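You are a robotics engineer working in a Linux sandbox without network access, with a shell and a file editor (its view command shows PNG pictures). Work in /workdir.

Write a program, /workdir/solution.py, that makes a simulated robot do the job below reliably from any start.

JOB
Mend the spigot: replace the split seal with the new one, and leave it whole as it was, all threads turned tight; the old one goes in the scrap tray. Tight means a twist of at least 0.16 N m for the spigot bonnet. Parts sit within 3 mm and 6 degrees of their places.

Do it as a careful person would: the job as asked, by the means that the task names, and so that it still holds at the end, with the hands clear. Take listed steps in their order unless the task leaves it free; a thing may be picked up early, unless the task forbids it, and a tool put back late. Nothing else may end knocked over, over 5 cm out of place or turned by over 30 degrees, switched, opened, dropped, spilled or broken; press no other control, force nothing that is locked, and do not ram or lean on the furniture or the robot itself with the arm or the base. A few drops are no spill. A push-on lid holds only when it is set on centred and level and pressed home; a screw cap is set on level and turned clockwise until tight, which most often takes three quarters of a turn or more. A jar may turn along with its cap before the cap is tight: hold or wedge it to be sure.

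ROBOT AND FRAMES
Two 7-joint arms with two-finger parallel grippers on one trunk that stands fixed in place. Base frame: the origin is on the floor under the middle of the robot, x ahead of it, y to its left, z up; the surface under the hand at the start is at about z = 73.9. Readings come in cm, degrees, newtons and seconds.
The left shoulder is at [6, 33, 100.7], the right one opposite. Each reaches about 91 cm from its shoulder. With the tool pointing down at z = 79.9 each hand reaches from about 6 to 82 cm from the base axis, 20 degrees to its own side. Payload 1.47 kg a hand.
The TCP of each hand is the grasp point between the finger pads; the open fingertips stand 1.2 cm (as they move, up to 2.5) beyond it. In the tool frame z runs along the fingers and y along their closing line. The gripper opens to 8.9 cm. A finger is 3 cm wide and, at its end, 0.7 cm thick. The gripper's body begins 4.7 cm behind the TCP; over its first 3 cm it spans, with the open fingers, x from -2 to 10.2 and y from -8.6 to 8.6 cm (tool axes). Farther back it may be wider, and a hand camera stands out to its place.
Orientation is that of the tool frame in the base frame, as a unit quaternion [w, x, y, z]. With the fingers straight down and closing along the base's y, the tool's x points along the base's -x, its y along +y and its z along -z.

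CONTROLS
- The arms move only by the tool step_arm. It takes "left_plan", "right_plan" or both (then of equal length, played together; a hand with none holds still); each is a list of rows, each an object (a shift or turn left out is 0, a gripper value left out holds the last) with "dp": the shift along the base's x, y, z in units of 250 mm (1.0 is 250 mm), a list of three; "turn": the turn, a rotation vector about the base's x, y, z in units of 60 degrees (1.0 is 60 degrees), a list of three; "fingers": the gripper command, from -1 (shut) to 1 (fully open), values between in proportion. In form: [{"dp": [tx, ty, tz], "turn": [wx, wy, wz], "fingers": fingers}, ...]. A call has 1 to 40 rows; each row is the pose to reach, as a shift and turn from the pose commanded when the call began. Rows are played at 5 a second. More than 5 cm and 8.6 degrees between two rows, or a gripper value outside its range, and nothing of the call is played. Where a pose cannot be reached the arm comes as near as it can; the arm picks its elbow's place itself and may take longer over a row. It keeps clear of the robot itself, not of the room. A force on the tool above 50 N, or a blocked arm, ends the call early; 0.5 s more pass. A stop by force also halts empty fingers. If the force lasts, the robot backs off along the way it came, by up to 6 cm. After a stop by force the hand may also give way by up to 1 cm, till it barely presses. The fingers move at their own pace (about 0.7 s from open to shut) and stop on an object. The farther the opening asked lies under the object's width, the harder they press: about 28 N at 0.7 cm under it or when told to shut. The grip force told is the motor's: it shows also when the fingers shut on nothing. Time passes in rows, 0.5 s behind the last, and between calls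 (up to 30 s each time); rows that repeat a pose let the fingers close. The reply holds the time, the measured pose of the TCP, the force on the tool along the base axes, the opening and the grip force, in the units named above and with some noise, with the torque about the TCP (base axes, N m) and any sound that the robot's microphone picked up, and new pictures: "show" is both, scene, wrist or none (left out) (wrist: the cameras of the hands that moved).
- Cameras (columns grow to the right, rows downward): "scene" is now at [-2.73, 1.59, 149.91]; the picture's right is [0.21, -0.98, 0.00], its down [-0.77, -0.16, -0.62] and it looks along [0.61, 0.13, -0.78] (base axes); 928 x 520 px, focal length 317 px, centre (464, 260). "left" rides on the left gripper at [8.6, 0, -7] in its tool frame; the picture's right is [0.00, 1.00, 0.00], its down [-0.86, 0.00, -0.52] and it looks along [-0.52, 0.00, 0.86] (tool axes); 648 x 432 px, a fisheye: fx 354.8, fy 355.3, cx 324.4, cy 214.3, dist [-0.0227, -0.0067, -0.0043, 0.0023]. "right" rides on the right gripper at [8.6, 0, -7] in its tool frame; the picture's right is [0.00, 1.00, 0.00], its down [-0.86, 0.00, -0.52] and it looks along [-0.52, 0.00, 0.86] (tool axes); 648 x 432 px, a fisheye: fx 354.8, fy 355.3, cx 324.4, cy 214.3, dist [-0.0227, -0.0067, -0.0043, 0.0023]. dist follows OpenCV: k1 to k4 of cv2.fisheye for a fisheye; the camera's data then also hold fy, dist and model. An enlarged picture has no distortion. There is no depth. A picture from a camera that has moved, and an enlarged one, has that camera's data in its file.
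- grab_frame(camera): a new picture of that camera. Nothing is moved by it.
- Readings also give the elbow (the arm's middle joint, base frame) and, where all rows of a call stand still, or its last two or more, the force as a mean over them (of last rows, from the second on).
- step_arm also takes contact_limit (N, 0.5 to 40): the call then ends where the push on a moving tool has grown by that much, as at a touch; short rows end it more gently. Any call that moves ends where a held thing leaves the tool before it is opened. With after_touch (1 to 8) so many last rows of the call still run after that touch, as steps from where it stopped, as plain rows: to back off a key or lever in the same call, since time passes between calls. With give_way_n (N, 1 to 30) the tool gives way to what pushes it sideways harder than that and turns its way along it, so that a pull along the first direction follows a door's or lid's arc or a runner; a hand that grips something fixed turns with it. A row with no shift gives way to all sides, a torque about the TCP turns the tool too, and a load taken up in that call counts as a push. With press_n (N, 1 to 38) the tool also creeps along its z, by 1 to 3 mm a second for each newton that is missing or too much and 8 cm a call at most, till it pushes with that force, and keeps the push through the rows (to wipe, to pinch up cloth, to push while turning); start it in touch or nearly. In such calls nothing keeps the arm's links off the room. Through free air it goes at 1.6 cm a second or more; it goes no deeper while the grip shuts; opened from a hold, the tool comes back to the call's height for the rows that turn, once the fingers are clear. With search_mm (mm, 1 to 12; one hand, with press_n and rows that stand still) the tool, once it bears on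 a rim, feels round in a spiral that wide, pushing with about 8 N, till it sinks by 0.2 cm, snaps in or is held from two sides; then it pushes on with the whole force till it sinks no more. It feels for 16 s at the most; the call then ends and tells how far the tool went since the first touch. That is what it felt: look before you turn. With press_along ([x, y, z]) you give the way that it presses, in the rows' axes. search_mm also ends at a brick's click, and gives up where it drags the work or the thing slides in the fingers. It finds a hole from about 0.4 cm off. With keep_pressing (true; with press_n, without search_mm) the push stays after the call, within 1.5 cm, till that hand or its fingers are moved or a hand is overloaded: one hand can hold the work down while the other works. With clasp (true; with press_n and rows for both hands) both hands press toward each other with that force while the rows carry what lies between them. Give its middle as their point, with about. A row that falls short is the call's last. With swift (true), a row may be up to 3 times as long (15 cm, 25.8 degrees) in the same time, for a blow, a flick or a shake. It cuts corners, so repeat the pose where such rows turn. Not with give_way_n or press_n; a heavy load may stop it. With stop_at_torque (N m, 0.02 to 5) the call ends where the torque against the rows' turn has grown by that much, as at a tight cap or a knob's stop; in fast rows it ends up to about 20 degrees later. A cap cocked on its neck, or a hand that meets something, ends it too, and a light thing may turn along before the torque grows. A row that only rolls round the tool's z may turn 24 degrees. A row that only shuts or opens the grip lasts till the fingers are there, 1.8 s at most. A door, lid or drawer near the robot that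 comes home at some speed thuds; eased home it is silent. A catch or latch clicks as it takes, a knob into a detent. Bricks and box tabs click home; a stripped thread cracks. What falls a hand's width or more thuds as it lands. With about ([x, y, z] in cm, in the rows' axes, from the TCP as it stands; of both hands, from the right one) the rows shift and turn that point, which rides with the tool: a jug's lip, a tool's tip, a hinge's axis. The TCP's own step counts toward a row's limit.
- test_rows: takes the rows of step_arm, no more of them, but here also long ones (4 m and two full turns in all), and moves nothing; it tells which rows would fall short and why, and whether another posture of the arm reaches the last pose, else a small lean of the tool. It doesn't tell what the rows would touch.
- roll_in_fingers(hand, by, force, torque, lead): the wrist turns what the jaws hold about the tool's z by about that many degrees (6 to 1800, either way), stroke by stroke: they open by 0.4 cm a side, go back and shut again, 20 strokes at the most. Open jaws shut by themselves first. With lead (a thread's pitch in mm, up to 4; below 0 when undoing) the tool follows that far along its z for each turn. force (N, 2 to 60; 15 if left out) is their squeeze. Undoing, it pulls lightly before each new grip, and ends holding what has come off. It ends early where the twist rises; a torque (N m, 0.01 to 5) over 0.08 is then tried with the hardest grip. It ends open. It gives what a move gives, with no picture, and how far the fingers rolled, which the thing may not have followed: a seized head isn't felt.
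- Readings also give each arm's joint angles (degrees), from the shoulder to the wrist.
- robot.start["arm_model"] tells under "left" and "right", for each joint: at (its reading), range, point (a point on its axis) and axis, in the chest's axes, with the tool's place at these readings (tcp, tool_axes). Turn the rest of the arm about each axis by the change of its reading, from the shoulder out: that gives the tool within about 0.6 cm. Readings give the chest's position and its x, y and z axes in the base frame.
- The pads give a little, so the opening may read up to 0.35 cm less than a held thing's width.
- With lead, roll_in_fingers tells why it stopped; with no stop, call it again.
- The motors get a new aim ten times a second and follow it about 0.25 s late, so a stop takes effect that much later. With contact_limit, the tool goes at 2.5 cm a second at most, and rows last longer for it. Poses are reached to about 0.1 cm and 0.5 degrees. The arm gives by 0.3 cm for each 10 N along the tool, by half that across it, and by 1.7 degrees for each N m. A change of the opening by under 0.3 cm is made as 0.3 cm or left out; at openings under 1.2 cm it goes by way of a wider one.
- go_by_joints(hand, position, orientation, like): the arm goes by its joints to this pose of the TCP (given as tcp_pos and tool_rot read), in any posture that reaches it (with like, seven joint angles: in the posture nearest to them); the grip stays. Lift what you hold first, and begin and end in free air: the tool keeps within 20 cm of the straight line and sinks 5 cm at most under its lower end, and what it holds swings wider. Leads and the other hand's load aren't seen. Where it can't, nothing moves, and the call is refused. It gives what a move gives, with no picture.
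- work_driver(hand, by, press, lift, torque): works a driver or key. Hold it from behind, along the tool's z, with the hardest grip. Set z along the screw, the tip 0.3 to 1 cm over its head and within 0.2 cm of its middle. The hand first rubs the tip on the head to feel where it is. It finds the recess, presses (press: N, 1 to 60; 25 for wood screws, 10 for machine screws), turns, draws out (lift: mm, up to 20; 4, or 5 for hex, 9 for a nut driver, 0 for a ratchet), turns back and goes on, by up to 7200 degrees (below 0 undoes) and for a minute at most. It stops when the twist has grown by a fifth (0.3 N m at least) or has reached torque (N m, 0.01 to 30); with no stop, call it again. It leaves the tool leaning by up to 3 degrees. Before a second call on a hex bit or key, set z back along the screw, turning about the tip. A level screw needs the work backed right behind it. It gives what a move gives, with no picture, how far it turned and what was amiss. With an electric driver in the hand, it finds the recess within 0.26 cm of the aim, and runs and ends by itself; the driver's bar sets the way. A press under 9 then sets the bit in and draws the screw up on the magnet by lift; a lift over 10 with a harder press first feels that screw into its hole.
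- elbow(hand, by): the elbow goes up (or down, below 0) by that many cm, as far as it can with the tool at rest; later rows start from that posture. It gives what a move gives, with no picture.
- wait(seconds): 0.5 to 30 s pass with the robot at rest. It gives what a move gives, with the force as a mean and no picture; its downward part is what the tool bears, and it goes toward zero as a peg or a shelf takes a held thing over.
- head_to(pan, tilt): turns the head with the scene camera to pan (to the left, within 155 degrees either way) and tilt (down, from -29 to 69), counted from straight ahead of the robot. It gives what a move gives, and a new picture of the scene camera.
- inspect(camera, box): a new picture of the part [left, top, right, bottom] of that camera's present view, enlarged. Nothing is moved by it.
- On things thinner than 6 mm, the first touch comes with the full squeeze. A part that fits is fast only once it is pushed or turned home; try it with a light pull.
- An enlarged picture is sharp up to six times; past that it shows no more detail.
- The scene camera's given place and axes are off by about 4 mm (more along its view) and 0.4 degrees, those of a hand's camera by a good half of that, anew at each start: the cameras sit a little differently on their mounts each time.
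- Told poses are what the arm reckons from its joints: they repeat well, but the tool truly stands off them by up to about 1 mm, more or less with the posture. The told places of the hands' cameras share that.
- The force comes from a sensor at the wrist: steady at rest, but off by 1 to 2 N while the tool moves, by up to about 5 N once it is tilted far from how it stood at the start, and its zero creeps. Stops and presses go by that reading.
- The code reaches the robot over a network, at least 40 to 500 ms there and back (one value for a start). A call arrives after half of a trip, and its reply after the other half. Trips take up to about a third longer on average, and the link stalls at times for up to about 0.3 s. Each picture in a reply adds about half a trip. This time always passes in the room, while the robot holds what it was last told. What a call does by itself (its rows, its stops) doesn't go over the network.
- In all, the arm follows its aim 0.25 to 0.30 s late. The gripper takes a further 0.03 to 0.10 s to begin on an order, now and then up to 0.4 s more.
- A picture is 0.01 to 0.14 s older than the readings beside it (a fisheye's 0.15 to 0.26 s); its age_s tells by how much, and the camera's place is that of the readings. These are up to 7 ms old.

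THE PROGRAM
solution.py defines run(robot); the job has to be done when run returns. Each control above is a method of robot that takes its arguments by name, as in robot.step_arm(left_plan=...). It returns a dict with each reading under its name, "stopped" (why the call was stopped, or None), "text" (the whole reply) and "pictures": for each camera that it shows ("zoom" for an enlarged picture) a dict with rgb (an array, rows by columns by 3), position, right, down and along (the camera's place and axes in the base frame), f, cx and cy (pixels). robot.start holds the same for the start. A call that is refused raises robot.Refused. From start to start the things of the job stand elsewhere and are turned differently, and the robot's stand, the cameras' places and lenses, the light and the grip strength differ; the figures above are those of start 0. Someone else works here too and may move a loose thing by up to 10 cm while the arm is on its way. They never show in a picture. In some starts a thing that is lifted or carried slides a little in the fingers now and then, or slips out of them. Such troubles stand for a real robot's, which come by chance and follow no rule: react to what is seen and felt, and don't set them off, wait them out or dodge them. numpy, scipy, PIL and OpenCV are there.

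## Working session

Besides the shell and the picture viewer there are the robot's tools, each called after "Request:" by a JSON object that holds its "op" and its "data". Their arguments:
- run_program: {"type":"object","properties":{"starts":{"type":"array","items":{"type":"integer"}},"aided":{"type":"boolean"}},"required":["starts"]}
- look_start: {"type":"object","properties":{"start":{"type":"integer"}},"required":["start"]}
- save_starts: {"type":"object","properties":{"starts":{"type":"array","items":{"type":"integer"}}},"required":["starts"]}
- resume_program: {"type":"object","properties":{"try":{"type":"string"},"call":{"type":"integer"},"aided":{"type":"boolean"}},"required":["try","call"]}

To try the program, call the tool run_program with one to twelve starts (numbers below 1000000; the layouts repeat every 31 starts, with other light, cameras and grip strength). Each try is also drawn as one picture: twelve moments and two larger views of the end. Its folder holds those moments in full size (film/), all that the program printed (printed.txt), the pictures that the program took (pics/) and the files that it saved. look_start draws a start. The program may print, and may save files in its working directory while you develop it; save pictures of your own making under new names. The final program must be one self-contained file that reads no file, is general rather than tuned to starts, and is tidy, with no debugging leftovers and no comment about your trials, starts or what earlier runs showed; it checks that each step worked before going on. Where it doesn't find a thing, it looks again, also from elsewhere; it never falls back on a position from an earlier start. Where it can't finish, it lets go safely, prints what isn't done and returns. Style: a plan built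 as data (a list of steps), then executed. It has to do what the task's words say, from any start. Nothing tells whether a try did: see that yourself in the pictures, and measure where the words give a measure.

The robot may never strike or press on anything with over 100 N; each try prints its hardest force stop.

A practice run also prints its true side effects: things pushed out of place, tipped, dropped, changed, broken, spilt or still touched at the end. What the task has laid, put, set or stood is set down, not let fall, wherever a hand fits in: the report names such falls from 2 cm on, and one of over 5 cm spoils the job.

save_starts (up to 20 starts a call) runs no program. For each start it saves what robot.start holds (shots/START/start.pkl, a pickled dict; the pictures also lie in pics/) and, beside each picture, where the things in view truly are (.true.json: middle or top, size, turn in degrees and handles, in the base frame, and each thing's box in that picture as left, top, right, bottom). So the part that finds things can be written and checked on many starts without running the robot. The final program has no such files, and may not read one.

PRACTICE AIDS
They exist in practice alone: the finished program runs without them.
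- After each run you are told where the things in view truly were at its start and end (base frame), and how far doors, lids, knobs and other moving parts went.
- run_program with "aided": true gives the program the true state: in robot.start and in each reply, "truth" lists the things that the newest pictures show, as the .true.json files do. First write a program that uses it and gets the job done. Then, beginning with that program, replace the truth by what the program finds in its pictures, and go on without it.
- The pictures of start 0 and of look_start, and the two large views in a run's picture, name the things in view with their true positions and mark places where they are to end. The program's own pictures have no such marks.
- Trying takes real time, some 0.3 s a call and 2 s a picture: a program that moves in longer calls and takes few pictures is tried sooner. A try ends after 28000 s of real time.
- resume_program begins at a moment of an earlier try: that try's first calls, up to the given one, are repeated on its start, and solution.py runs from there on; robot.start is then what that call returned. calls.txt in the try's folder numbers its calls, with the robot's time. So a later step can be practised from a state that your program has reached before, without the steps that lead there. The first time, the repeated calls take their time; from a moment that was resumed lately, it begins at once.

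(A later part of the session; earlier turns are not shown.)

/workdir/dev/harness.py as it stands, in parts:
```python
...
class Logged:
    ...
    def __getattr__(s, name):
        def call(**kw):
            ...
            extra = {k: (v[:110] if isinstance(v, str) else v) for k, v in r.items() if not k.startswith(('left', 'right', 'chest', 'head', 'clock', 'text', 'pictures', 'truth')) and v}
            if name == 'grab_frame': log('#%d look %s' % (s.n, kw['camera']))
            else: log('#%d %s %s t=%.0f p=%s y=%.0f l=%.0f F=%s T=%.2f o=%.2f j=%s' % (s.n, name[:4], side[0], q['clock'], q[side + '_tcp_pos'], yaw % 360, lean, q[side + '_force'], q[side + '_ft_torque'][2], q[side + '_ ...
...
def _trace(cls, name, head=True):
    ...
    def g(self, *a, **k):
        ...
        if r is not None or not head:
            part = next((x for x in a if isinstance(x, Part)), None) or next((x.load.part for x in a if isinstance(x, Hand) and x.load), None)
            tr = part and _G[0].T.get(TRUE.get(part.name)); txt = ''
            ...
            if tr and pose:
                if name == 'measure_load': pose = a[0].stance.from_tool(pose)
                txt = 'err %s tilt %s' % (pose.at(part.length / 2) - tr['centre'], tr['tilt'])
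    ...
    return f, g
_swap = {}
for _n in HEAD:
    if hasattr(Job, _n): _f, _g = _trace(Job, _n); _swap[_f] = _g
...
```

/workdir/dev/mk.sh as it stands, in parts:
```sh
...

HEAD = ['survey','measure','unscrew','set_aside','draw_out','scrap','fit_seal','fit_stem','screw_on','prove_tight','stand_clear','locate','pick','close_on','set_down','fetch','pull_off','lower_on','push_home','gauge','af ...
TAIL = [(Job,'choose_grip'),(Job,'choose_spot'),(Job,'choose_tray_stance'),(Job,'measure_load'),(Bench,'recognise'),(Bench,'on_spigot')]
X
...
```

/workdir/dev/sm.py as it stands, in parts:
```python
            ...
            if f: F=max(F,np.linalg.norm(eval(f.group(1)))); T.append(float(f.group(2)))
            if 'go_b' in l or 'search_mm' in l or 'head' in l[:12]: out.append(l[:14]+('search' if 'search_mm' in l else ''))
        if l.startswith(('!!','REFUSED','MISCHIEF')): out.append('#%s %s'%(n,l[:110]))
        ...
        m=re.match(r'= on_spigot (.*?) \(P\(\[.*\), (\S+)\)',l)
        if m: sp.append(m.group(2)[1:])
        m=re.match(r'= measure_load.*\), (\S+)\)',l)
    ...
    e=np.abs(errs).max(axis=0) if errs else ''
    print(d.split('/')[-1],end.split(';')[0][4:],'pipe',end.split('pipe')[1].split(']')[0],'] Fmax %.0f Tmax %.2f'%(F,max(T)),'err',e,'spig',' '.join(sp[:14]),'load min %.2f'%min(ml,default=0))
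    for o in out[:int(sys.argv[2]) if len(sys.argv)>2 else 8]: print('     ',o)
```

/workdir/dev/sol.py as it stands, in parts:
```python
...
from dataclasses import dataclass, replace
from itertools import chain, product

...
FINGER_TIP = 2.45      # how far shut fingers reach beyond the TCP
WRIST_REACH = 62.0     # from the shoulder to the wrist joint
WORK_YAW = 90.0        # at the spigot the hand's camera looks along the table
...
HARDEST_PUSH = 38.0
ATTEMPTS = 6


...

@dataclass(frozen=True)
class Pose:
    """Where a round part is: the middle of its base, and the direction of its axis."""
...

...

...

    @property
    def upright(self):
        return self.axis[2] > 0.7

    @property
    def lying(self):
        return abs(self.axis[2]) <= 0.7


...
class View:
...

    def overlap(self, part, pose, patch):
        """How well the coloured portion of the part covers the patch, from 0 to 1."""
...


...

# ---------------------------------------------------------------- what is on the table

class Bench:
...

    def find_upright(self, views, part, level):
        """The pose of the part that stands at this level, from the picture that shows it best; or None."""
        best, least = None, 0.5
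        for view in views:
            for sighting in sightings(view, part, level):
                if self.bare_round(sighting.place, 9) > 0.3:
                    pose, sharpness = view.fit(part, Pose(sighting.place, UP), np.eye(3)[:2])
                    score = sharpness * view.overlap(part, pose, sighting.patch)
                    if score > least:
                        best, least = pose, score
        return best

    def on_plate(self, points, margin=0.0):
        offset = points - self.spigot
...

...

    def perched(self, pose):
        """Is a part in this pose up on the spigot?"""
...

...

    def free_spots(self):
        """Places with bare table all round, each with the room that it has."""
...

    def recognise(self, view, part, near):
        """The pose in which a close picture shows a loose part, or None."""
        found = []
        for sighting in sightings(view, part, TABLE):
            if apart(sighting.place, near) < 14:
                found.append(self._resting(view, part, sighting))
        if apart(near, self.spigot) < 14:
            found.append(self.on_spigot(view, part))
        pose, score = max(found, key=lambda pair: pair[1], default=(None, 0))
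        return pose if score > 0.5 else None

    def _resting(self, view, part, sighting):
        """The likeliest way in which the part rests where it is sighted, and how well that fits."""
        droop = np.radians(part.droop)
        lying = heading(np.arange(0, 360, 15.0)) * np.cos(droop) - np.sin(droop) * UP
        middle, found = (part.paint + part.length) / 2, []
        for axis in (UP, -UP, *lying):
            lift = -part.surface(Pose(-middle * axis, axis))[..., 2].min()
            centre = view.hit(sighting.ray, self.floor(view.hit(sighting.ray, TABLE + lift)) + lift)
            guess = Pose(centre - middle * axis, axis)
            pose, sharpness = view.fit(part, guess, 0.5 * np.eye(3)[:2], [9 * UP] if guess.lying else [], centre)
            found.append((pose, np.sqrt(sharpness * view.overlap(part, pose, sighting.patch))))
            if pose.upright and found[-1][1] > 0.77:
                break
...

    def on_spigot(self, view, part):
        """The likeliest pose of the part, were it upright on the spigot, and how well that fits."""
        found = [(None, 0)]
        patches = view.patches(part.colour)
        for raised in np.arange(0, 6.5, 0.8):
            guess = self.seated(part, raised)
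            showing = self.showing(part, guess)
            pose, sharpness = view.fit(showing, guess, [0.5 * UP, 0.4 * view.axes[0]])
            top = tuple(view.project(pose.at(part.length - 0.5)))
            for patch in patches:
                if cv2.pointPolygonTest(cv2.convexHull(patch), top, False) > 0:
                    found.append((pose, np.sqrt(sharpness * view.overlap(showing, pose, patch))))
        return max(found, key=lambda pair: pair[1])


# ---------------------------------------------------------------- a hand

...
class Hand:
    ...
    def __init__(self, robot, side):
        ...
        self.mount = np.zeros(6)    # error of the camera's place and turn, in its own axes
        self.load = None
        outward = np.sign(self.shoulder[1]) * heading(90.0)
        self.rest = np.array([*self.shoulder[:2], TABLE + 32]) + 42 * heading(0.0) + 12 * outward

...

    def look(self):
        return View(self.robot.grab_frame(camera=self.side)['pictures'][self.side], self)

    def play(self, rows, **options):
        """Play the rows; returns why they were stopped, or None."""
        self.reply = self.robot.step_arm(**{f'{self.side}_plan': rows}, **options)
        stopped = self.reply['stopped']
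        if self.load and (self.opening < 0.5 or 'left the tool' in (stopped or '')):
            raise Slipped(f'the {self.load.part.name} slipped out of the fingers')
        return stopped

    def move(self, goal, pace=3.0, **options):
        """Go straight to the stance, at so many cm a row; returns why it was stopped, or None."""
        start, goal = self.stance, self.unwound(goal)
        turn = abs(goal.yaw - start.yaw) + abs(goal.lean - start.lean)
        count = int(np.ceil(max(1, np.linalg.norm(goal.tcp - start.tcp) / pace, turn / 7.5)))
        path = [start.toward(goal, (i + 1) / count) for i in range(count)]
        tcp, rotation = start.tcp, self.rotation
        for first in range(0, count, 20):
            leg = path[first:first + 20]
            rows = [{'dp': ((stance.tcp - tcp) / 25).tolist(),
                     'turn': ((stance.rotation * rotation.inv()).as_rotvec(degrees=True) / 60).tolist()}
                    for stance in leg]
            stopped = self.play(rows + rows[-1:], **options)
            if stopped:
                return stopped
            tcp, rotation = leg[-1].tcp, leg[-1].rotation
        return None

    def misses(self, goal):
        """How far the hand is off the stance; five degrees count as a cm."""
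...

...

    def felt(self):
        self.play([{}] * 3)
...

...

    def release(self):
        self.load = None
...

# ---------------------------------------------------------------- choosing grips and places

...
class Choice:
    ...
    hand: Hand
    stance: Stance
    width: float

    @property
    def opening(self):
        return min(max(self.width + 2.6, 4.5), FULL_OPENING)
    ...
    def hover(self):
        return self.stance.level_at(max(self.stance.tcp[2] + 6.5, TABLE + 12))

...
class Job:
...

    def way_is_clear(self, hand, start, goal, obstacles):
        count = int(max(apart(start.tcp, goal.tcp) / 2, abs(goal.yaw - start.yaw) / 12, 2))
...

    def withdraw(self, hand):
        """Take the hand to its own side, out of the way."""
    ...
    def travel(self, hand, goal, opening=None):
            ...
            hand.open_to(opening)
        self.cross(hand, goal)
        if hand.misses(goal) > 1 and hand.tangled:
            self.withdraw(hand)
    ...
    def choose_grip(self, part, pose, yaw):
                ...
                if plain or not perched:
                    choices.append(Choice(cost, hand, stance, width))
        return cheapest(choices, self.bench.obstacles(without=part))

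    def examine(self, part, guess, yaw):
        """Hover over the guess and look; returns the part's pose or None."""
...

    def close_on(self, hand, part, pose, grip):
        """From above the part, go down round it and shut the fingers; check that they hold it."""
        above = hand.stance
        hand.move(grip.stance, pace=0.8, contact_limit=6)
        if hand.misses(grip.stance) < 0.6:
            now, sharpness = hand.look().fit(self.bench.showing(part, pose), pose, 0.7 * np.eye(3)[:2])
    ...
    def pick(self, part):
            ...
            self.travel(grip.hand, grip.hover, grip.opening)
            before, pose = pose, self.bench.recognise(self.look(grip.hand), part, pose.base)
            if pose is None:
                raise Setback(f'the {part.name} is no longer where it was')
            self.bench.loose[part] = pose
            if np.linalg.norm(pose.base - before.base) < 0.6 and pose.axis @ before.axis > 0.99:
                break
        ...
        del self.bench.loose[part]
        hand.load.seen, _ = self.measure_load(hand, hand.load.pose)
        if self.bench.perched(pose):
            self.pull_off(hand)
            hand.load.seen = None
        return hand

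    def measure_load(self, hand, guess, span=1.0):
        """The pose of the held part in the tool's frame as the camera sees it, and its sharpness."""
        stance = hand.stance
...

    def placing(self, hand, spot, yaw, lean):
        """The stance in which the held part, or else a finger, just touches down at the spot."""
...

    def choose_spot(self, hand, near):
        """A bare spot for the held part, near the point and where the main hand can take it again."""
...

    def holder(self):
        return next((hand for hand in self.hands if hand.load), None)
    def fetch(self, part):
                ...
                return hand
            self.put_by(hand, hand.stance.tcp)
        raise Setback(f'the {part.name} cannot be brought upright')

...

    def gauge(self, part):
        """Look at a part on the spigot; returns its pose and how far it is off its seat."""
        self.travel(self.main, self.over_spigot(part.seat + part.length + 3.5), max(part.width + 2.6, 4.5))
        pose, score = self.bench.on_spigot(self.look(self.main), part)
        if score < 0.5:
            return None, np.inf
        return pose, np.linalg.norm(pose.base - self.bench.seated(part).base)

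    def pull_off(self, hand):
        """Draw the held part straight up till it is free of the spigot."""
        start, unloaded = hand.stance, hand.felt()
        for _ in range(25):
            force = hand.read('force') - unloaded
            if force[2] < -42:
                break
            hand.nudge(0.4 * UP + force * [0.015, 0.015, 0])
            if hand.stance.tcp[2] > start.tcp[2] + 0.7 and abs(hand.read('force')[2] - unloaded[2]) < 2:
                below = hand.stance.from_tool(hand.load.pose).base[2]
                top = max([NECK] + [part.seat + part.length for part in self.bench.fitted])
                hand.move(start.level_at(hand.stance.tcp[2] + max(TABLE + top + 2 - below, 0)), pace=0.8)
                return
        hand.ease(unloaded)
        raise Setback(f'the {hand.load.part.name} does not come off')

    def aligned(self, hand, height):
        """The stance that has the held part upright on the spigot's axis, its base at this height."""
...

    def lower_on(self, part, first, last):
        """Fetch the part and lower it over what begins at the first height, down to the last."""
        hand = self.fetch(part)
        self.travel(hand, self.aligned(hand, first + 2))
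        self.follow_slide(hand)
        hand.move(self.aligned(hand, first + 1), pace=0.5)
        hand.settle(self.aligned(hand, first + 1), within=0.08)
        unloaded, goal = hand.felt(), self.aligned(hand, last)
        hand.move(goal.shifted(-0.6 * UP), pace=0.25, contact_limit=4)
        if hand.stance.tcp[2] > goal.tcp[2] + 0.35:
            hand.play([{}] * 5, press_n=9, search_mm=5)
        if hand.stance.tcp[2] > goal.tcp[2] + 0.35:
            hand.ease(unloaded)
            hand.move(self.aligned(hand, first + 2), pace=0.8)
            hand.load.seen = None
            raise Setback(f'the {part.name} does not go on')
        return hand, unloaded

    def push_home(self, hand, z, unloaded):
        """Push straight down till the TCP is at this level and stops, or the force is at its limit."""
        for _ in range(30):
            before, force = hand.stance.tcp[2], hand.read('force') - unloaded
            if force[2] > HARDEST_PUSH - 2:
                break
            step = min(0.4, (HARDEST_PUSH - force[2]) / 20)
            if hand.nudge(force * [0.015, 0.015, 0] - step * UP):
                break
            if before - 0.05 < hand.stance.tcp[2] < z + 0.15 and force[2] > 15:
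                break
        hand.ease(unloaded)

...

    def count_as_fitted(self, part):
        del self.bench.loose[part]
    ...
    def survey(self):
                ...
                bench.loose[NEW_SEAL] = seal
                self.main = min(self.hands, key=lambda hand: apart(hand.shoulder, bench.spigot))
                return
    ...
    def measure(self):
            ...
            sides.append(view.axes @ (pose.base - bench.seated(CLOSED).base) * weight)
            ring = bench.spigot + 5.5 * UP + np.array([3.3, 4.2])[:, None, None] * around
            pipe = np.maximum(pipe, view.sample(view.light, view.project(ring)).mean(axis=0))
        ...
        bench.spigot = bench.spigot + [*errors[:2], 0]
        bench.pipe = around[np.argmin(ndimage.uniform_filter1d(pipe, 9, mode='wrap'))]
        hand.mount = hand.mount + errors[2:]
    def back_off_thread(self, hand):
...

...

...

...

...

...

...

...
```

```bash
cd /workdir && cp dev/sol.py dev/sol_v1.py && python - <<'E'
p='/workdir/dev/sol.py'; s=open(p).read()
def rep(a,b):
    global s
    assert s.count(a)==1,(s.count(a),a)
    s=s.replace(a,b)
def between(a,b,new):
    global s
    assert s.count(a)==1,(s.count(a),a)
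    i=s.index(a); j=s.index(b,i+1); s=s[:i]+new+s[j:]
rep("WRIST_REACH = 62.0 ","WRIST_REACH = 63.5 ")

between('    def overlap(self, part, pose, patch):','@dataclass(frozen=True)\nclass Sighting','''    def silhouette(self, part, pose):
        """The mask that the coloured portion of the part would fill."""
        drawn = np.zeros(self.light.shape, np.uint8)
        for cylinder in part.above(part.paint).surface(pose):
            cv2.fillConvexPoly(drawn, cv2.convexHull(self.project(cylinder).round().astype(np.int32)), 1)
        return drawn

    def overlap(self, part, pose, patch):
        """How well that mask matches the patch, from 0 to 1."""
        drawn = self.silhouette(part, pose)
        seen = cv2.fillPoly(np.zeros_like(drawn), [patch], 1)
        return np.count_nonzero(drawn & seen) / np.count_nonzero(drawn | seen)


''')
between('    def on_spigot(self, view, part):','# ---------------------------------------------------------------- a hand','''    def on_spigot(self, view, part):
        """The likeliest pose of the part, were it upright on the spigot, and how well that fits."""
        found, coloured = [], view.mask(part.colour)
        for raised in np.arange(0, 6.5, 0.8):
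            guess = self.seated(part, raised)
            showing = self.showing(part, guess)
            pose, sharpness = view.fit(showing, guess, [0.5 * UP, 0.4 * view.axes[0]])
            drawn = view.silhouette(showing, pose)
            found.append((pose, np.sqrt(sharpness * (drawn & coloured).sum() / max(drawn.sum(), 1))))
        return max(found, key=lambda pair: pair[1])


''')
rep("return pose if score > 0.5 else None","return pose if score > LIKELY else None")
rep("ATTEMPTS = 6\n","LIKELY = 0.6           # a fit that scores less is not believed\nATTEMPTS = 6\n")
rep('''    def free_spots(self):''','''    @property
    def middle(self):
        """The middle of the table, where a part that slips has most room to roll."""
        return self.cells[self.bare].mean(axis=0)

    def free_spots(self):''')

rep('''        self.load = None
        outward =''','''        self.idle = np.zeros(3)     # what the force sensor reads in free air
        self.load = None
        outward =''')
rep('''    @property
    def rotation(self):
        return Rotation.from_quat''','''    @property
    def force(self):
        return self.read('force') - self.idle

    @property
    def rotation(self):
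        return Rotation.from_quat''')
between('    def look(self):\n        return View(self.robot.grab_frame(camera=self.side)','    def play(self','''    def look(self):
        """Come to rest and take a picture."""
        self.take(self.robot.wait(seconds=0.5))
        return View(self.robot.grab_frame(camera=self.side)['pictures'][self.side], self)

    def take(self, reply):
        """Keep the reply's readings; returns why its call was stopped, or an empty string."""
        self.reply, stopped = reply, reply['stopped'] or ''
        if self.load and (self.opening < 0.5 or 'left the tool' in stopped):
            raise Slipped(f'the {self.load.part.name} slipped out of the fingers')
        return stopped

''')
between('    def play(self, rows','    def misses(self','''    def play(self, rows, **options):
        return self.take(self.robot.step_arm(**{f'{self.side}_plan': rows}, **options))

    def move(self, *goals, pace=3.0, **options):
        """Go straight from stance to stance, at so many cm a row; returns why it was stopped, if it was."""
        path = [self.stance]
        for goal in goals:
            start, goal = path[-1], self.unwound(goal)
            turn = abs(goal.yaw - start.yaw) + abs(goal.lean - start.lean)
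            count = int(np.ceil(max(1, np.linalg.norm(goal.tcp - start.tcp) / pace, turn / 7.5)))
            path += [start.toward(goal, (i + 1) / count) for i in range(count)]
        tcp, rotation = path[0].tcp, self.rotation
        for first in range(1, len(path), 23):
            leg = path[first:first + 23]
            rows = [{'dp': ((stance.tcp - tcp) / 25).tolist(),
                     'turn': ((stance.rotation * rotation.inv()).as_rotvec(degrees=True) / 60).tolist()}
                    for stance in leg]
            stopped = self.play(rows + rows[-1:], **options)
            if stopped:
                return stopped
            tcp, rotation = leg[-1].tcp, leg[-1].rotation
        return ''

''')
between('    def felt(self):','# ---------------------------------------------------------------- choosing grips','''    def tare(self):
        self.idle = self.read('force')

    def ease(self):
        """Give way till the hand bears on nothing."""
        for _ in range(8):
            if np.linalg.norm(self.force) < 3:
                return
            self.nudge(self.force * [0.02, 0.02, 0.04])

    def release(self):
        self.load = None
        self.open_to(self.opening + 2.2)

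    def roll(self, by, **options):
        """Turn the bonnet along its thread; returns why that ended, if it did."""
        return self.take(self.robot.roll_in_fingers(hand=self.side, by=by, lead=3 if by > 0 else -3, **options))

    @property
    def swing(self):
        """How far the elbow has swung round from the plain posture."""
        return abs(self.swing_sense * self.read('joint angles')[0] - self.bearing(self.stance.tcp))

    def raise_elbow(self):
        self.take(self.robot.elbow(hand=self.side, by=15))

    def untangle(self):
        """Go by the joints to the plain posture, elbow up, in the same place."""
        stance = self.stance
        bearing = self.bearing(stance.tcp)
        plain = [self.swing_sense * bearing, 10, 0, 90, 0, 80, self.roll_sense * (stance.yaw - bearing - 180)]
        self.take(self.robot.go_by_joints(hand=self.side, position=stance.tcp.tolist(),
                                          orientation=self.read('tool_rot').tolist(),
                                          like=[float(angle) for angle in plain]))


''')
rep('''    stance: Stance
    width: float

''','''    stance: Stance
    width: float
    lift: float = 7.0   # from how far above the hand comes down

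''')
rep("        return self.stance.level_at(max(self.stance.tcp[2] + 6.5, TABLE + 12))","        return self.stance.shifted(self.lift * UP)")
rep("choices.append(Choice(cost, hand, stance, width))","choices.append(Choice(cost, hand, stance, width, max(6.5, TABLE + 12 - stance.tcp[2])))")
rep("    lift: float = 7.0   # from","    lift: float = 4.5   # from")

between('    def way_is_clear(self','    def withdraw(self','''    def passes(self, hand, stance, obstacles):
        """Do the hand and its load keep well off everything in this stance?"""
        if hand.load:
            points = hand.load.part.surface(stance.from_tool(hand.load.pose)).reshape(-1, 3)
            middle = points.mean(axis=0)
            under = obstacles[apart(obstacles, middle) < apart(points, middle).max() + 2]
            if points[:, 2].min() < under[:, 2].max(initial=TABLE + 2.5) + 1.7:
                return False
        return stance.tcp[2] > TABLE + 6.5 and hand.clearance(stance, hand.opening, obstacles) > 2

    def cross(self, hand, goal):
        """Go to the stance over whatever is in the way. A load is kept low, to fall little if it slips."""
        start, goal = hand.stance, hand.unwound(goal)
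        pace, path = 2.0 if hand.load else 3.5, []
        way = max(apart(start.tcp, goal.tcp) / pace, (abs(goal.yaw - start.yaw) + abs(goal.lean - start.lean)) / 7.5)
        if way > 0.4:
            obstacles, levels = self.bench.obstacles(), []
            line = [start.toward(goal, share) for share in np.linspace(0, 1, int(way) + 2)]
            for stance in line:
                z = min(start.tcp[2], goal.tcp[2]) if hand.load else stance.tcp[2]
                while z < TABLE + 32 and not self.passes(hand, stance.level_at(z), obstacles):
                    z += 0.7
                levels.append(z)
            path = [stance.level_at(z) for stance, z in zip(line, ndimage.maximum_filter1d(levels, 3))]
            path = [path[0], *path, path[-1]]
        if hand.misses(goal) > 0.16 and hand.move(*path, goal, pace=pace):
            raise Setback(f'the {hand.side} hand met something on its way')

''')
rep('''        self.cross(hand, goal)
        if hand.misses(goal) > 1 and hand.tangled:''','''        if hand.swing > 35 and not hand.load:
            hand.raise_elbow()
        self.cross(hand, goal)
        if hand.misses(goal) > 1 and hand.swing > 85:''')

between('    def examine(self, part','    def close_on(self','''    def guesses(self, part):
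        """Where a loose part may be: first where it was last, then wherever a picture shows its like."""
        last = self.bench.loose[part]
        yield last
        if apart(last.base, self.bench.spigot) < 8:
            yield self.bench.seated(part, 3)
        for view in self.views_around(last.base):
            for place in sorted(self.bench.places_of(view, part), key=lambda place: apart(place, last.base)):
                if apart(place, last.base) < 45:
                    yield Pose(place, UP)

    def recognise(self, hand, part, near):
        """The pose of a loose part as the hand sees it from where it is, or None."""
        pose = self.bench.recognise(self.look(hand), part, near)
        if pose:
            self.bench.loose[part] = pose
        return pose

    def locate(self, part):
        """Find a loose part, and return its pose as seen from close by."""
        last, tried = self.bench.loose[part].base, []
        for hand in self.hands:
            if apart(hand.stance.tcp, last) < 5 and self.recognise(hand, part, last):
                return self.bench.loose[part]
        for guess in self.guesses(part):
            looks = sum(np.linalg.norm(guess.base - place) < 4 for place in tried)
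            tried.append(guess.base)
            grip = looks < 3 and self.choose_grip(part, guess, WORK_YAW + 110 * (looks + self.attempt // 2))
            if grip:
                self.travel(grip.hand, grip.hover, grip.opening)
                if self.recognise(grip.hand, part, guess.base):
                    return self.bench.loose[part]
        raise Missing(f'the {part.name} is nowhere to be seen')

''')
rep('''        above = hand.stance
        hand.move(grip.stance, pace=0.8''','''        above = hand.stance
        hand.tare()
        hand.move(grip.stance, pace=0.8''')
rep('''            before, pose = pose, self.bench.recognise(self.look(grip.hand), part, pose.base)
            if pose is None:
                raise Setback(f'the {part.name} is no longer where it was')
            self.bench.loose[part] = pose
''','''            before, pose = pose, self.recognise(grip.hand, part, pose.base)
            if pose is None:
                raise Setback(f'the {part.name} is no longer where it was')
''')
between("        hand.load.seen, _ = self.measure_load(hand, hand.load.pose)",'    def placing(self','''        if self.bench.perched(pose):
            self.pull_off(hand)
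        else:
            hand.load.seen, _ = hand.fit_load(hand.look(), hand.load.pose)
        return hand

''')
rep('''    def release(self):''','''    def fit_load(self, view, guess, span=1.0):
        """The held part's pose in the tool's frame as the picture shows it, and how sharply."""
        stance = self.stance
        x, y, z = stance.rotation.as_matrix().T
        pose, sharpness = view.fit(self.load.part, stance.from_tool(guess), [0.6 * span * x, span * z],
                                   [14 * span * y], stance.tcp + 1.2 * z)
        return stance.to_tool(pose), sharpness

    def follow_slide(self):
        """Correct the held part's pose if it has slid in the fingers."""
        load, view = self.load, self.look()
        _, unmoved = self.fit_load(view, load.seen, span=0.05)
        seen, sharpness = self.fit_load(view, load.seen)
        if sharpness < 0.45 or abs(self.opening - load.width) > 0.35:
            load.seen = None
            raise Setback(f'the {load.part.name} has slid too far in the fingers')
        if sharpness > unmoved + 0.08:
            load.pose = Pose(load.pose.base + seen.base - load.seen.base,
                             unit(load.pose.axis + seen.axis - load.seen.axis))
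            load.seen = seen

    def release(self):''')
between('    def choose_spot(self','    def holder(self','''    def choose_spot(self, hand, toward):
        """A bare spot nearby for the held part, where the main hand can take it again."""
        now, lean, choices = hand.stance, resting_lean(hand.load.pose, hand.load.lean), []
        spots = sorted(((apart(spot, now.tcp) / 6 + apart(spot, toward) / 10 + 0.6 * max(6.5 - room, 0), spot)
                        for spot, room in self.bench.free_spots()
                        if 47 < apart(spot, self.main.shoulder) < 63 and apart(spot, hand.shoulder) < 66),
                       key=lambda pair: pair[0])
        for (cost, spot), turn in product(spots[:60], np.arange(0, 360, 30.0)):
            stance = hand.unwound(self.placing(hand, spot, now.yaw + turn, lean))
            pointing = stance.from_tool(hand.load.pose).axis @ heading(self.main.bearing(spot))
            choices.append(Choice(cost + abs(stance.yaw - now.yaw) / 60 + 4 * abs(pointing), hand, stance, hand.opening))
        return cheapest(choices, self.bench.obstacles())

    def choose_tray_stance(self, hand):
        """A way to set the held part down in the middle of the tray, or None."""
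        now, lean, choices = hand.stance, resting_lean(hand.load.pose, hand.load.lean), []
        for turn, tilt in product(np.arange(0, 360, 15.0), (0, 12, 20, 27, 34)):
            stance = hand.unwound(self.placing(hand, self.bench.tray.base, now.yaw + turn, lean + tilt))
            choices.append(Choice(tilt / 10 + abs(stance.yaw - now.yaw) / 120, hand, stance, hand.opening))
        return cheapest(choices, self.bench.obstacles())

    def set_down(self, hand, choose):
        """Carry the held part to the place chosen, look again, lower it till it touches and let it go."""
        for looks in range(4):
            choice = choose()
            if choice is None:
                return False
            arrived = looks and hand.misses(choice.hover) < 2.5
            self.travel(hand, choice.hover)
            if arrived:
                break
            self.look(hand)
        touched = (hand.move(choice.stance.shifted(1.2 * UP), pace=0.8, contact_limit=4)
                   or hand.move(choice.stance.shifted(-1.0 * UP), pace=0.2, contact_limit=3))
        if not touched or hand.stance.tcp[2] > choice.stance.tcp[2] + 1.8:
            hand.move(choice.hover)
            raise Setback(f'the {hand.load.part.name} did not touch down where it should')
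        self.let_go(hand, 7)
        return True

    def let_go(self, hand, rise):
        self.bench.loose[hand.load.part] = hand.stance.from_tool(hand.load.pose)
        hand.release()
        hand.move(hand.stance.shifted(rise * UP), pace=1.5)

    def put_by(self, hand, toward):
        if not self.set_down(hand, lambda: self.choose_spot(hand, toward)):
            raise Setback(f'there is no room to set the {hand.load.part.name} down')

''')
rep("            self.put_by(hand, hand.stance.tcp)\n        raise","            self.put_by(hand, self.bench.middle)\n        raise")
rep("            self.put_by(hand, hand.stance.tcp)\n        for","            self.put_by(hand, self.bench.middle)\n        for")
rep("self.put_by(self.holder(), self.bench.spigot)","self.put_by(self.holder(), self.bench.middle)")

between('    def gauge(self, part):','    def aligned(self','''    def gauge(self, part):
        """Look at a part on the spigot, from other sides too if need be; returns its pose or None."""
        found = None
        for yaw in WORK_YAW + np.array([0, 75, 150]):
            stance = self.over_spigot(part.seat + part.length + 3.5, yaw)
            self.travel(self.main, stance, max(part.width + 2.6, 4.5))
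            pose, score = self.bench.on_spigot(self.look(self.main), part)
            found = pose if score > LIKELY else found
            if self.bench.is_seated(part, found):
                break
        return found

    def pull_off(self, hand):
        """Draw the held part straight up till it is loose."""
        loose_at = hand.stance.tcp[2] + 1.7
        for _ in range(15):
            if hand.force[2] < -42:
                break
            hand.nudge(0.5 * UP + hand.force * [0.015, 0.015, 0])
            if hand.stance.tcp[2] > loose_at and hand.force[2] > -4:
                return
        hand.ease()
        raise Setback(f'the {hand.load.part.name} does not come off')

''')
rep('''    def perched(self, pose):''','''    def is_seated(self, part, pose):
        return pose is not None and np.linalg.norm(pose.base - self.seated(part).base) < 0.25

    def perched(self, pose):''')
between('    def lower_on(self','    def count_as_fitted','''    def lower_on(self, part, first, last):
        """Fetch the part and lower it over what begins at the first height, down to the last."""
        hand = self.fetch(part)
        self.travel(hand, self.aligned(hand, first + 1.8))
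        hand.follow_slide()
        hand.tare()
        hand.settle(self.aligned(hand, first + 1), within=0.1)
        goal = self.aligned(hand, last)
        hand.move(goal.shifted(-0.6 * UP), pace=0.3, contact_limit=4)
        if hand.stance.tcp[2] > goal.tcp[2] + 0.35:
            hand.play([{}] * 5, press_n=9, search_mm=5)
        if hand.stance.tcp[2] > goal.tcp[2] + 0.35:
            hand.ease()
            hand.load.seen = None
            raise Setback(f'the {part.name} does not go on')
        return hand

    def push_home(self, hand, z):
        """Push straight down till the TCP is at this level and stops, or the force is at its limit."""
        for _ in range(30):
            before, force = hand.stance.tcp[2], hand.force
            if force[2] > HARDEST_PUSH - 2:
                break
            if hand.nudge(force * [0.015, 0.015, 0] - min(0.4, (HARDEST_PUSH - force[2]) / 20) * UP):
                break
            if before - 0.05 < hand.stance.tcp[2] < z + 0.15 and force[2] > 15:
                break
        hand.ease()

''')
rep("self.main = min(self.hands, key=lambda hand: apart(hand.shoulder, bench.spigot))",
    "self.main = min(self.hands, key=lambda hand: apart(hand.shoulder, 0.9 * bench.spigot + 0.1 * bench.middle))")
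rep("ring = bench.spigot + 5.5 * UP","ring = bench.spigot + 5 * UP")
rep("bench.pipe = around[np.argmin(ndimage.uniform_filter1d(pipe, 9, mode='wrap'))]","bench.pipe = unit((pipe.max() - pipe) ** 4 @ around)")
rep('''        self.bench.loose.pop(BONNET, None)
        self.pull_off(hand)
''','''        self.bench.loose.pop(BONNET, None)
''')
between('    def grip_fitted(self','    def unscrew(self','''    def grip_fitted(self, part):
        pose = self.gauge(part)
        if pose is None:
            raise Setback(f'the {part.name} is not seen on the spigot')
        grip = Choice(0, self.main, self.over_spigot(pose.base[2] - TABLE + part.hold), part.width)
        self.travel(self.main, grip.stance.level_at(self.main.stance.tcp[2]))
        self.close_on(self.main, part, Pose(grip.stance.tcp - part.hold * UP, UP), grip)

''')
between('    def fit_seal(self','    def prove_tight(self','''    def fit_seal(self, part):
        hand = self.lower_on(part, NECK, NECK - 0.6)
        self.push_home(hand, self.aligned(hand, part.seat).tcp[2])
        self.let_go(hand, 2.2)
        for _ in range(3):
            pose = self.gauge(part)
            if self.bench.is_seated(part, pose):
                return self.count_as_fitted(part)
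            if pose is None or pose.base[2] > TABLE + NECK - 0.3:
                break
            self.travel(hand, self.over_spigot(NECK + part.length + FINGER_TIP + 1))
            hand.open_to(0)
            hand.tare()
            home = self.over_spigot(part.seat + part.length + FINGER_TIP)
            hand.move(home, pace=0.3, contact_limit=4)
            self.push_home(hand, home.tcp[2])
            hand.move(hand.stance.shifted(2 * UP))
        raise Setback(f'the {part.name} is not home in its seat')

    def fit_stem(self, part):
        hand = self.lower_on(part, NEW_SEAL.seat + NEW_SEAL.length, part.seat)
        hand.ease()
        self.let_go(hand, 5)
        if not self.bench.is_seated(part, self.gauge(part)):
            raise Setback(f'the {part.name} does not stand in its place')
        self.count_as_fitted(part)

    def screw_on(self):
        hand = self.lower_on(BONNET, STEM.seat + STEM.length, NECK - 0.2)
        hand.load = None
        self.bench.loose[BONNET] = self.bench.seated(BONNET, 1)
        tight = any('torque asked' in hand.roll(1800, force=30, torque=TIGHTEN_TO) for _ in range(4))
        pose = self.gauge(BONNET)
        if tight and self.bench.is_seated(BONNET, pose):
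            return self.count_as_fitted(BONNET)
        if pose and pose.base[2] < TABLE + NECK - 0.35:
            self.grip_fitted(BONNET)
            hand.load = None
            self.back_off_thread(hand)
        raise Setback('the bonnet did not run down its thread')

''')
rep('''        hand.felt()
        idle, borne''','''        idle, borne''')
rep('''            hand.roll(720, force=40, torque=TIGHTEN_TO)
            hand.open_to(FULL_OPENING)
            hand.move(hand.stance.shifted(5 * UP), pace=1)
''','''            hand.roll(720, force=40, torque=TIGHTEN_TO)
''')
rep("from itertools import chain, product","from itertools import product")
open(p,'w').write(s)

p='/workdir/dev/mk.sh'; s=open(p).read()
s=s.replace("(Job,'measure_load')","(Hand,'fit_load')").replace("'follow_slide',","")
open(p,'w').write(s)
p='/workdir/dev/harness.py'; s=open(p).read()
s=s.replace("for x in a if isinstance(x, Hand) and x.load","for x in (self, *a) if isinstance(x, Hand) and x.load").replace("if name == 'measure_load': pose = a[0].stance","if name == 'fit_load': pose = self.stance")
s=s.replace("if name == 'grab_frame': log(","if name == 'wait' and kw['seconds'] < 1: pass\n            elif name == 'grab_frame': log(")
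open(p,'w').write(s)
p='/workdir/dev/sm.py'; s=open(p).read()
s=s.replace('measure_load','fit_load').replace("if 'go_b' in l","if ' elbo ' in l: el+=1\n            if 'go_b' in l").replace("T=[]\n","T=[]; el=0\n").replace("'load min %.2f'%min(ml,default=0))","'load min %.2f'%min(ml,default=0),'elbows',el)")
open(p,'w').write(s)
E
python -m pyflakes dev/sol.py 2>/dev/null; dev/mk.sh; cd dev; cat > t3.py <<'E'
# on_spigot scores: present and absent
from ov import *
for s in (0,1,3,8):
    L=loadpics('016_start%d'%s); out={}
    for e in L:
        if e['tag']!='gauge': continue
        b=Bench(); b.spigot=e['spigot']; v=view(e)
        print(s,e['n'],' '.join('%s %.2f(%.1f)'%(p.name[:5],sc,pose.base[2]-TABLE-p.seat) for p in PARTS.values() for pose,sc in [b.on_spigot(v,p)]))
E
python t3.py | awk 'NR<=10 || (NR>=18 && NR<=26)'
```

```text
built
0 18 bonne 0.82(-0.1) stem 0.60(-0.1) new s 0.00(-0.1) split 0.00(-0.1)
0 43 bonne 0.26(4.3) stem 0.84(0.1) new s 0.00(0.3) split 0.00(0.3)
0 63 bonne 0.24(2.4) stem 0.65(0.0) new s 0.00(-0.0) split 0.82(-0.0)
0 120 bonne 0.23(2.4) stem 0.64(0.0) new s 0.82(-0.0) split 0.00(-0.0)
0 141 bonne 0.26(4.2) stem 0.84(0.0) new s 0.00(0.3) split 0.00(0.3)
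0 179 bonne 0.26(4.3) stem 0.84(0.0) new s 0.00(0.3) split 0.00(0.3)
0 208 bonne 0.84(0.0) stem 0.61(0.0) new s 0.00(0.0) split 0.00(0.0)
0 209 bonne 0.83(0.1) stem 0.60(0.0) new s 0.00(-0.0) split 0.00(-0.0)
1 18 bonne 0.82(0.0) stem 0.63(-0.0) new s 0.00(-0.1) split 0.00(-0.1)
1 42 bonne 0.18(-0.1) stem 0.84(-0.2) new s 0.00(0.0) split 0.00(0.0)
3 20 bonne 0.80(-0.0) stem 0.62(-0.0) new s 0.00(-0.1) split 0.00(-0.1)
3 44 bonne 0.26(4.3) stem 0.83(-0.1) new s 0.00(0.1) split 0.00(0.1)
3 64 bonne 0.22(2.4) stem 0.63(-0.4) new s 0.00(-0.1) split 0.77(-0.1)
3 120 bonne 0.23(2.4) stem 0.64(-0.3) new s 0.79(-0.0) split 0.00(-0.0)
3 142 bonne 0.27(4.4) stem 0.83(0.0) new s 0.00(0.2) split 0.00(0.2)
3 167 bonne 0.81(-0.0) stem 0.63(-0.1) new s 0.00(-0.1) split 0.00(-0.1)
3 168 bonne 0.80(-0.0) stem 0.61(-0.0) new s 0.00(-0.0) split 0.00(-0.0)
8 18 bonne 0.82(0.2) stem 0.60(0.1) new s 0.00(0.1) split 0.00(0.1)
8 44 bonne 0.27(4.3) stem 0.86(0.0) new s 0.00(0.2) split 0.00(0.2)
```

```bash
cd /workdir && python - <<'E'
p='/workdir/dev/sol.py'; s=open(p).read()
def rep(a,b):
    global s
    assert s.count(a)==1,(s.count(a),a)
    s=s.replace(a,b)
rep("np.sqrt(sharpness * (drawn & coloured).sum() / max(drawn.sum(), 1))","sharpness * (drawn & coloured).sum() / max(drawn.sum(), 1)")
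rep("np.sqrt(sharpness * view.overlap(part, pose, sighting.patch))","sharpness * view.overlap(part, pose, sighting.patch)")
rep("found[-1][1] > 0.77","found[-1][1] > 0.62")
rep("LIKELY = 0.6 ","LIKELY = 0.48")
rep("best, least = None, 0.5","best, least = None, LIKELY")
open(p,'w').write(s)
E
cd dev; cat > t4.py <<'E'
# scores of the resting fits in close pictures
from ov import *
import collections
R=collections.defaultdict(list)
for run in ['016_start%d'%s for s in (0,1,2,3,4,7,8,10,15,18,21)]+['013_start2']:
    L=loadpics(run); T={}
    for e in L:
        for t in e['truth'] or []: T[t['name']]=t
        if e['tag'] not in ('locate','lost') or e['cam']=='scene': continue
        b=Bench(); b.spigot=e.get('spigot',np.array([65,15,74.])); v=view(e)
        if 'scrap' in T: b.tray=Pose(np.array([*T['scrap']['top'][:2],74]),heading(T['scrap']['yaw']))
        for p in PARTS.values():
            t=T.get(TRUE[p.name])
            for x in sightings(v,p,TABLE):
                if apart(x.place,e['pos'])>12: continue
                pose,sc=b._resting(v,p,x)
                ok=t and np.linalg.norm(pose.at(p.length/2)-t['centre'])<0.6
                near=apart(x.place,e['pos'])<3
                R[p.name,bool(ok),bool(near)].append(round(float(sc),2))
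                if run=='013_start2': print(e['n'],p.name,sc,pose,t['centre'])
for k in sorted(R): v=sorted(R[k]); print(k,len(v),v[:5],v[len(v)//2],v[-4:])
E
python t4.py
```

```text
28 bonnet 0.7804537145756785 Pose(base=array([53.34, 34.02, 74.  ]), axis=array([0., 0., 1.])) [53.0, 34.1, 76.5]
28 stem 0.6906013222450906 Pose(base=array([78.55, 33.91, 75.46]), axis=array([-0.97, -0.21, -0.14])) [75.2, 33.3, 75.0]
31 stem 0.6609847634703249 Pose(base=array([78.47, 33.62, 75.46]), axis=array([-0.97, -0.21, -0.14])) [75.2, 33.3, 75.0]
33 stem 0.51896504082463 Pose(base=array([78.52, 34.01, 75.46]), axis=array([-0.97, -0.2 , -0.14])) [75.2, 33.3, 75.0]
('bonnet', True, False) 1 [0.78] 0.78 [0.78]
('bonnet', True, True) 35 [0.68, 0.68, 0.7, 0.73, 0.73] 0.76 [0.77, 0.77, 0.78, 0.79]
('new seal', False, False) 2 [0.27, 0.27] 0.27 [0.27, 0.27]
('new seal', True, False) 3 [0.51, 0.62, 0.65] 0.62 [0.51, 0.62, 0.65]
('new seal', True, True) 31 [0.5, 0.55, 0.57, 0.58, 0.59] 0.63 [0.67, 0.68, 0.68, 0.69]
('split seal', True, False) 2 [0.66, 0.66] 0.66 [0.66, 0.66]
('split seal', True, True) 11 [0.43, 0.57, 0.58, 0.59, 0.59] 0.6 [0.62, 0.62, 0.63, 0.65]
('stem', False, False) 4 [0.09, 0.1, 0.24, 0.24] 0.24 [0.09, 0.1, 0.24, 0.24]
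('stem', True, False) 5 [0.65, 0.66, 0.66, 0.67, 0.69] 0.66 [0.66, 0.66, 0.67, 0.69]
('stem', True, True) 35 [0.52, 0.55, 0.56, 0.57, 0.58] 0.64 [0.66, 0.66, 0.66, 0.67]
```

```bash
cd /workdir && python - <<'E'
p='/workdir/dev/sol.py'; s=open(p).read()
def rep(a,b):
    global s
    assert s.count(a)==1,(s.count(a),a)
    s=s.replace(a,b)
def between(a,b,new):
    global s
    assert s.count(a)==1,(s.count(a),a)
    i=s.index(a); j=s.index(b,i+1); s=s[:i]+new+s[j:]
rep("LIKELY = 0.48          # a fit that scores less is not believed\n","")
between('    def find_upright(self','    def on_plate(self','''    def find_upright(self, views, part, level):
        """The pose of the part that stands at this level, from the picture that shows it best; or None."""
        found = []
        for view in views:
            for sighting in sightings(view, part, level):
                if self.bare_round(sighting.place, 9) > 0.3:
                    pose, sharpness = view.fit(part, Pose(sighting.place, UP), np.eye(3)[:2])
                    found.append((pose, sharpness * view.overlap(part, pose, sighting.patch)))
        return likeliest(found, 0.5)

''')
between('    def recognise(self, view, part, near):','    def on_spigot(self','''    def recognise(self, view, part, near):
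        """The pose in which a close picture shows a loose part, or None."""
        found = [pair for sighting in sightings(view, part, TABLE) if apart(sighting.place, near) < 14
                 for pair in self.resting_fits(view, part, sighting)]
        perched = self.on_spigot(view, part) if apart(near, self.spigot) < 14 else None
        return likeliest(found, 0.55 if perched else 0.38) or perched

    def resting_fits(self, view, part, sighting):
        """The ways in which the part could rest where it is sighted, each with its score."""
        droop = np.radians(part.droop)
        lying = heading(np.arange(0, 360, 15.0)) * np.cos(droop) - np.sin(droop) * UP
        middle = (part.paint + part.length) / 2
        for axis in (UP, -UP, *lying):
            lift = -part.surface(Pose(-middle * axis, axis))[..., 2].min()
            centre = view.hit(sighting.ray, self.floor(view.hit(sighting.ray, TABLE + lift)) + lift)
            guess = Pose(centre - middle * axis, axis)
            pose, sharpness = view.fit(part, guess, 0.5 * np.eye(3)[:2], [9 * UP] if guess.lying else [], centre)
            yield pose, sharpness * view.overlap(part, pose, sighting.patch)

''')
rep('"""The likeliest pose of the part, were it upright on the spigot, and how well that fits."""','"""The pose in which a picture shows the part upright on the spigot, or None."""')
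rep("        return max(found, key=lambda pair: pair[1])\n","        return likeliest(found, 0.5)\n")
rep('''# ---------------------------------------------------------------- what is on the table
''','''def likeliest(found, least):
    """Of (pose, score) pairs, the pose with the best score if that is at least so much; or None."""
    return max([(None, least), *found], key=lambda pair: pair[1])[0]


# ---------------------------------------------------------------- what is on the table
''')
rep('''            pose, score = self.bench.on_spigot(self.look(self.main), part)
            found = pose if score > LIKELY else found
''','''            found = self.bench.on_spigot(self.look(self.main), part) or found
''')
open(p,'w').write(s)
p='/workdir/dev/harness.py'; s=open(p).read()
s=s.replace("_swap = {}\n",'''_lk = likeliest
def likeliest(found, least):
    found = list(found); r = _lk(found, least)
    if found:
        sc = sorted(found, key=lambda p: -p[1]); other = [p[1] for p in sc if p[0].axis @ sc[0][0].axis < 0.8 or np.linalg.norm(p[0].base - sc[0][0].base) > 1]
        log('score %.2f next %.2f least %.2f' % (sc[0][1], max(other, default=0), least))
    return r
_swap = {}
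''')
open(p,'w').write(s)
p='/workdir/dev/sm.py'; s=open(p).read()
s=s.replace('''re.match(r'= on_spigot (.*?) \\(P\\(\\[.*\\), (\\S+)\\)',l)''','''re.match(r'score (\\S+) next (\\S+) least (\\S+)',l)''').replace("if m: sp.append(m.group(2)[1:])","if m and (0.3<float(m.group(1))<float(m.group(3))+0.08 or float(m.group(1))>0.38 and float(m.group(1))-float(m.group(2))<0.07): sp.append('#%s:%s/%s'%(n,m.group(1)[1:],m.group(2)[1:]))")
open(p,'w').write(s)
E
grep -n "sp.append" dev/sm.py | cut -c1-80; dev/mk.sh
```

```text
15:        if m and (0.3<float(m.group(1))<float(m.group(3))+0.08 or float(m.gro
built
```

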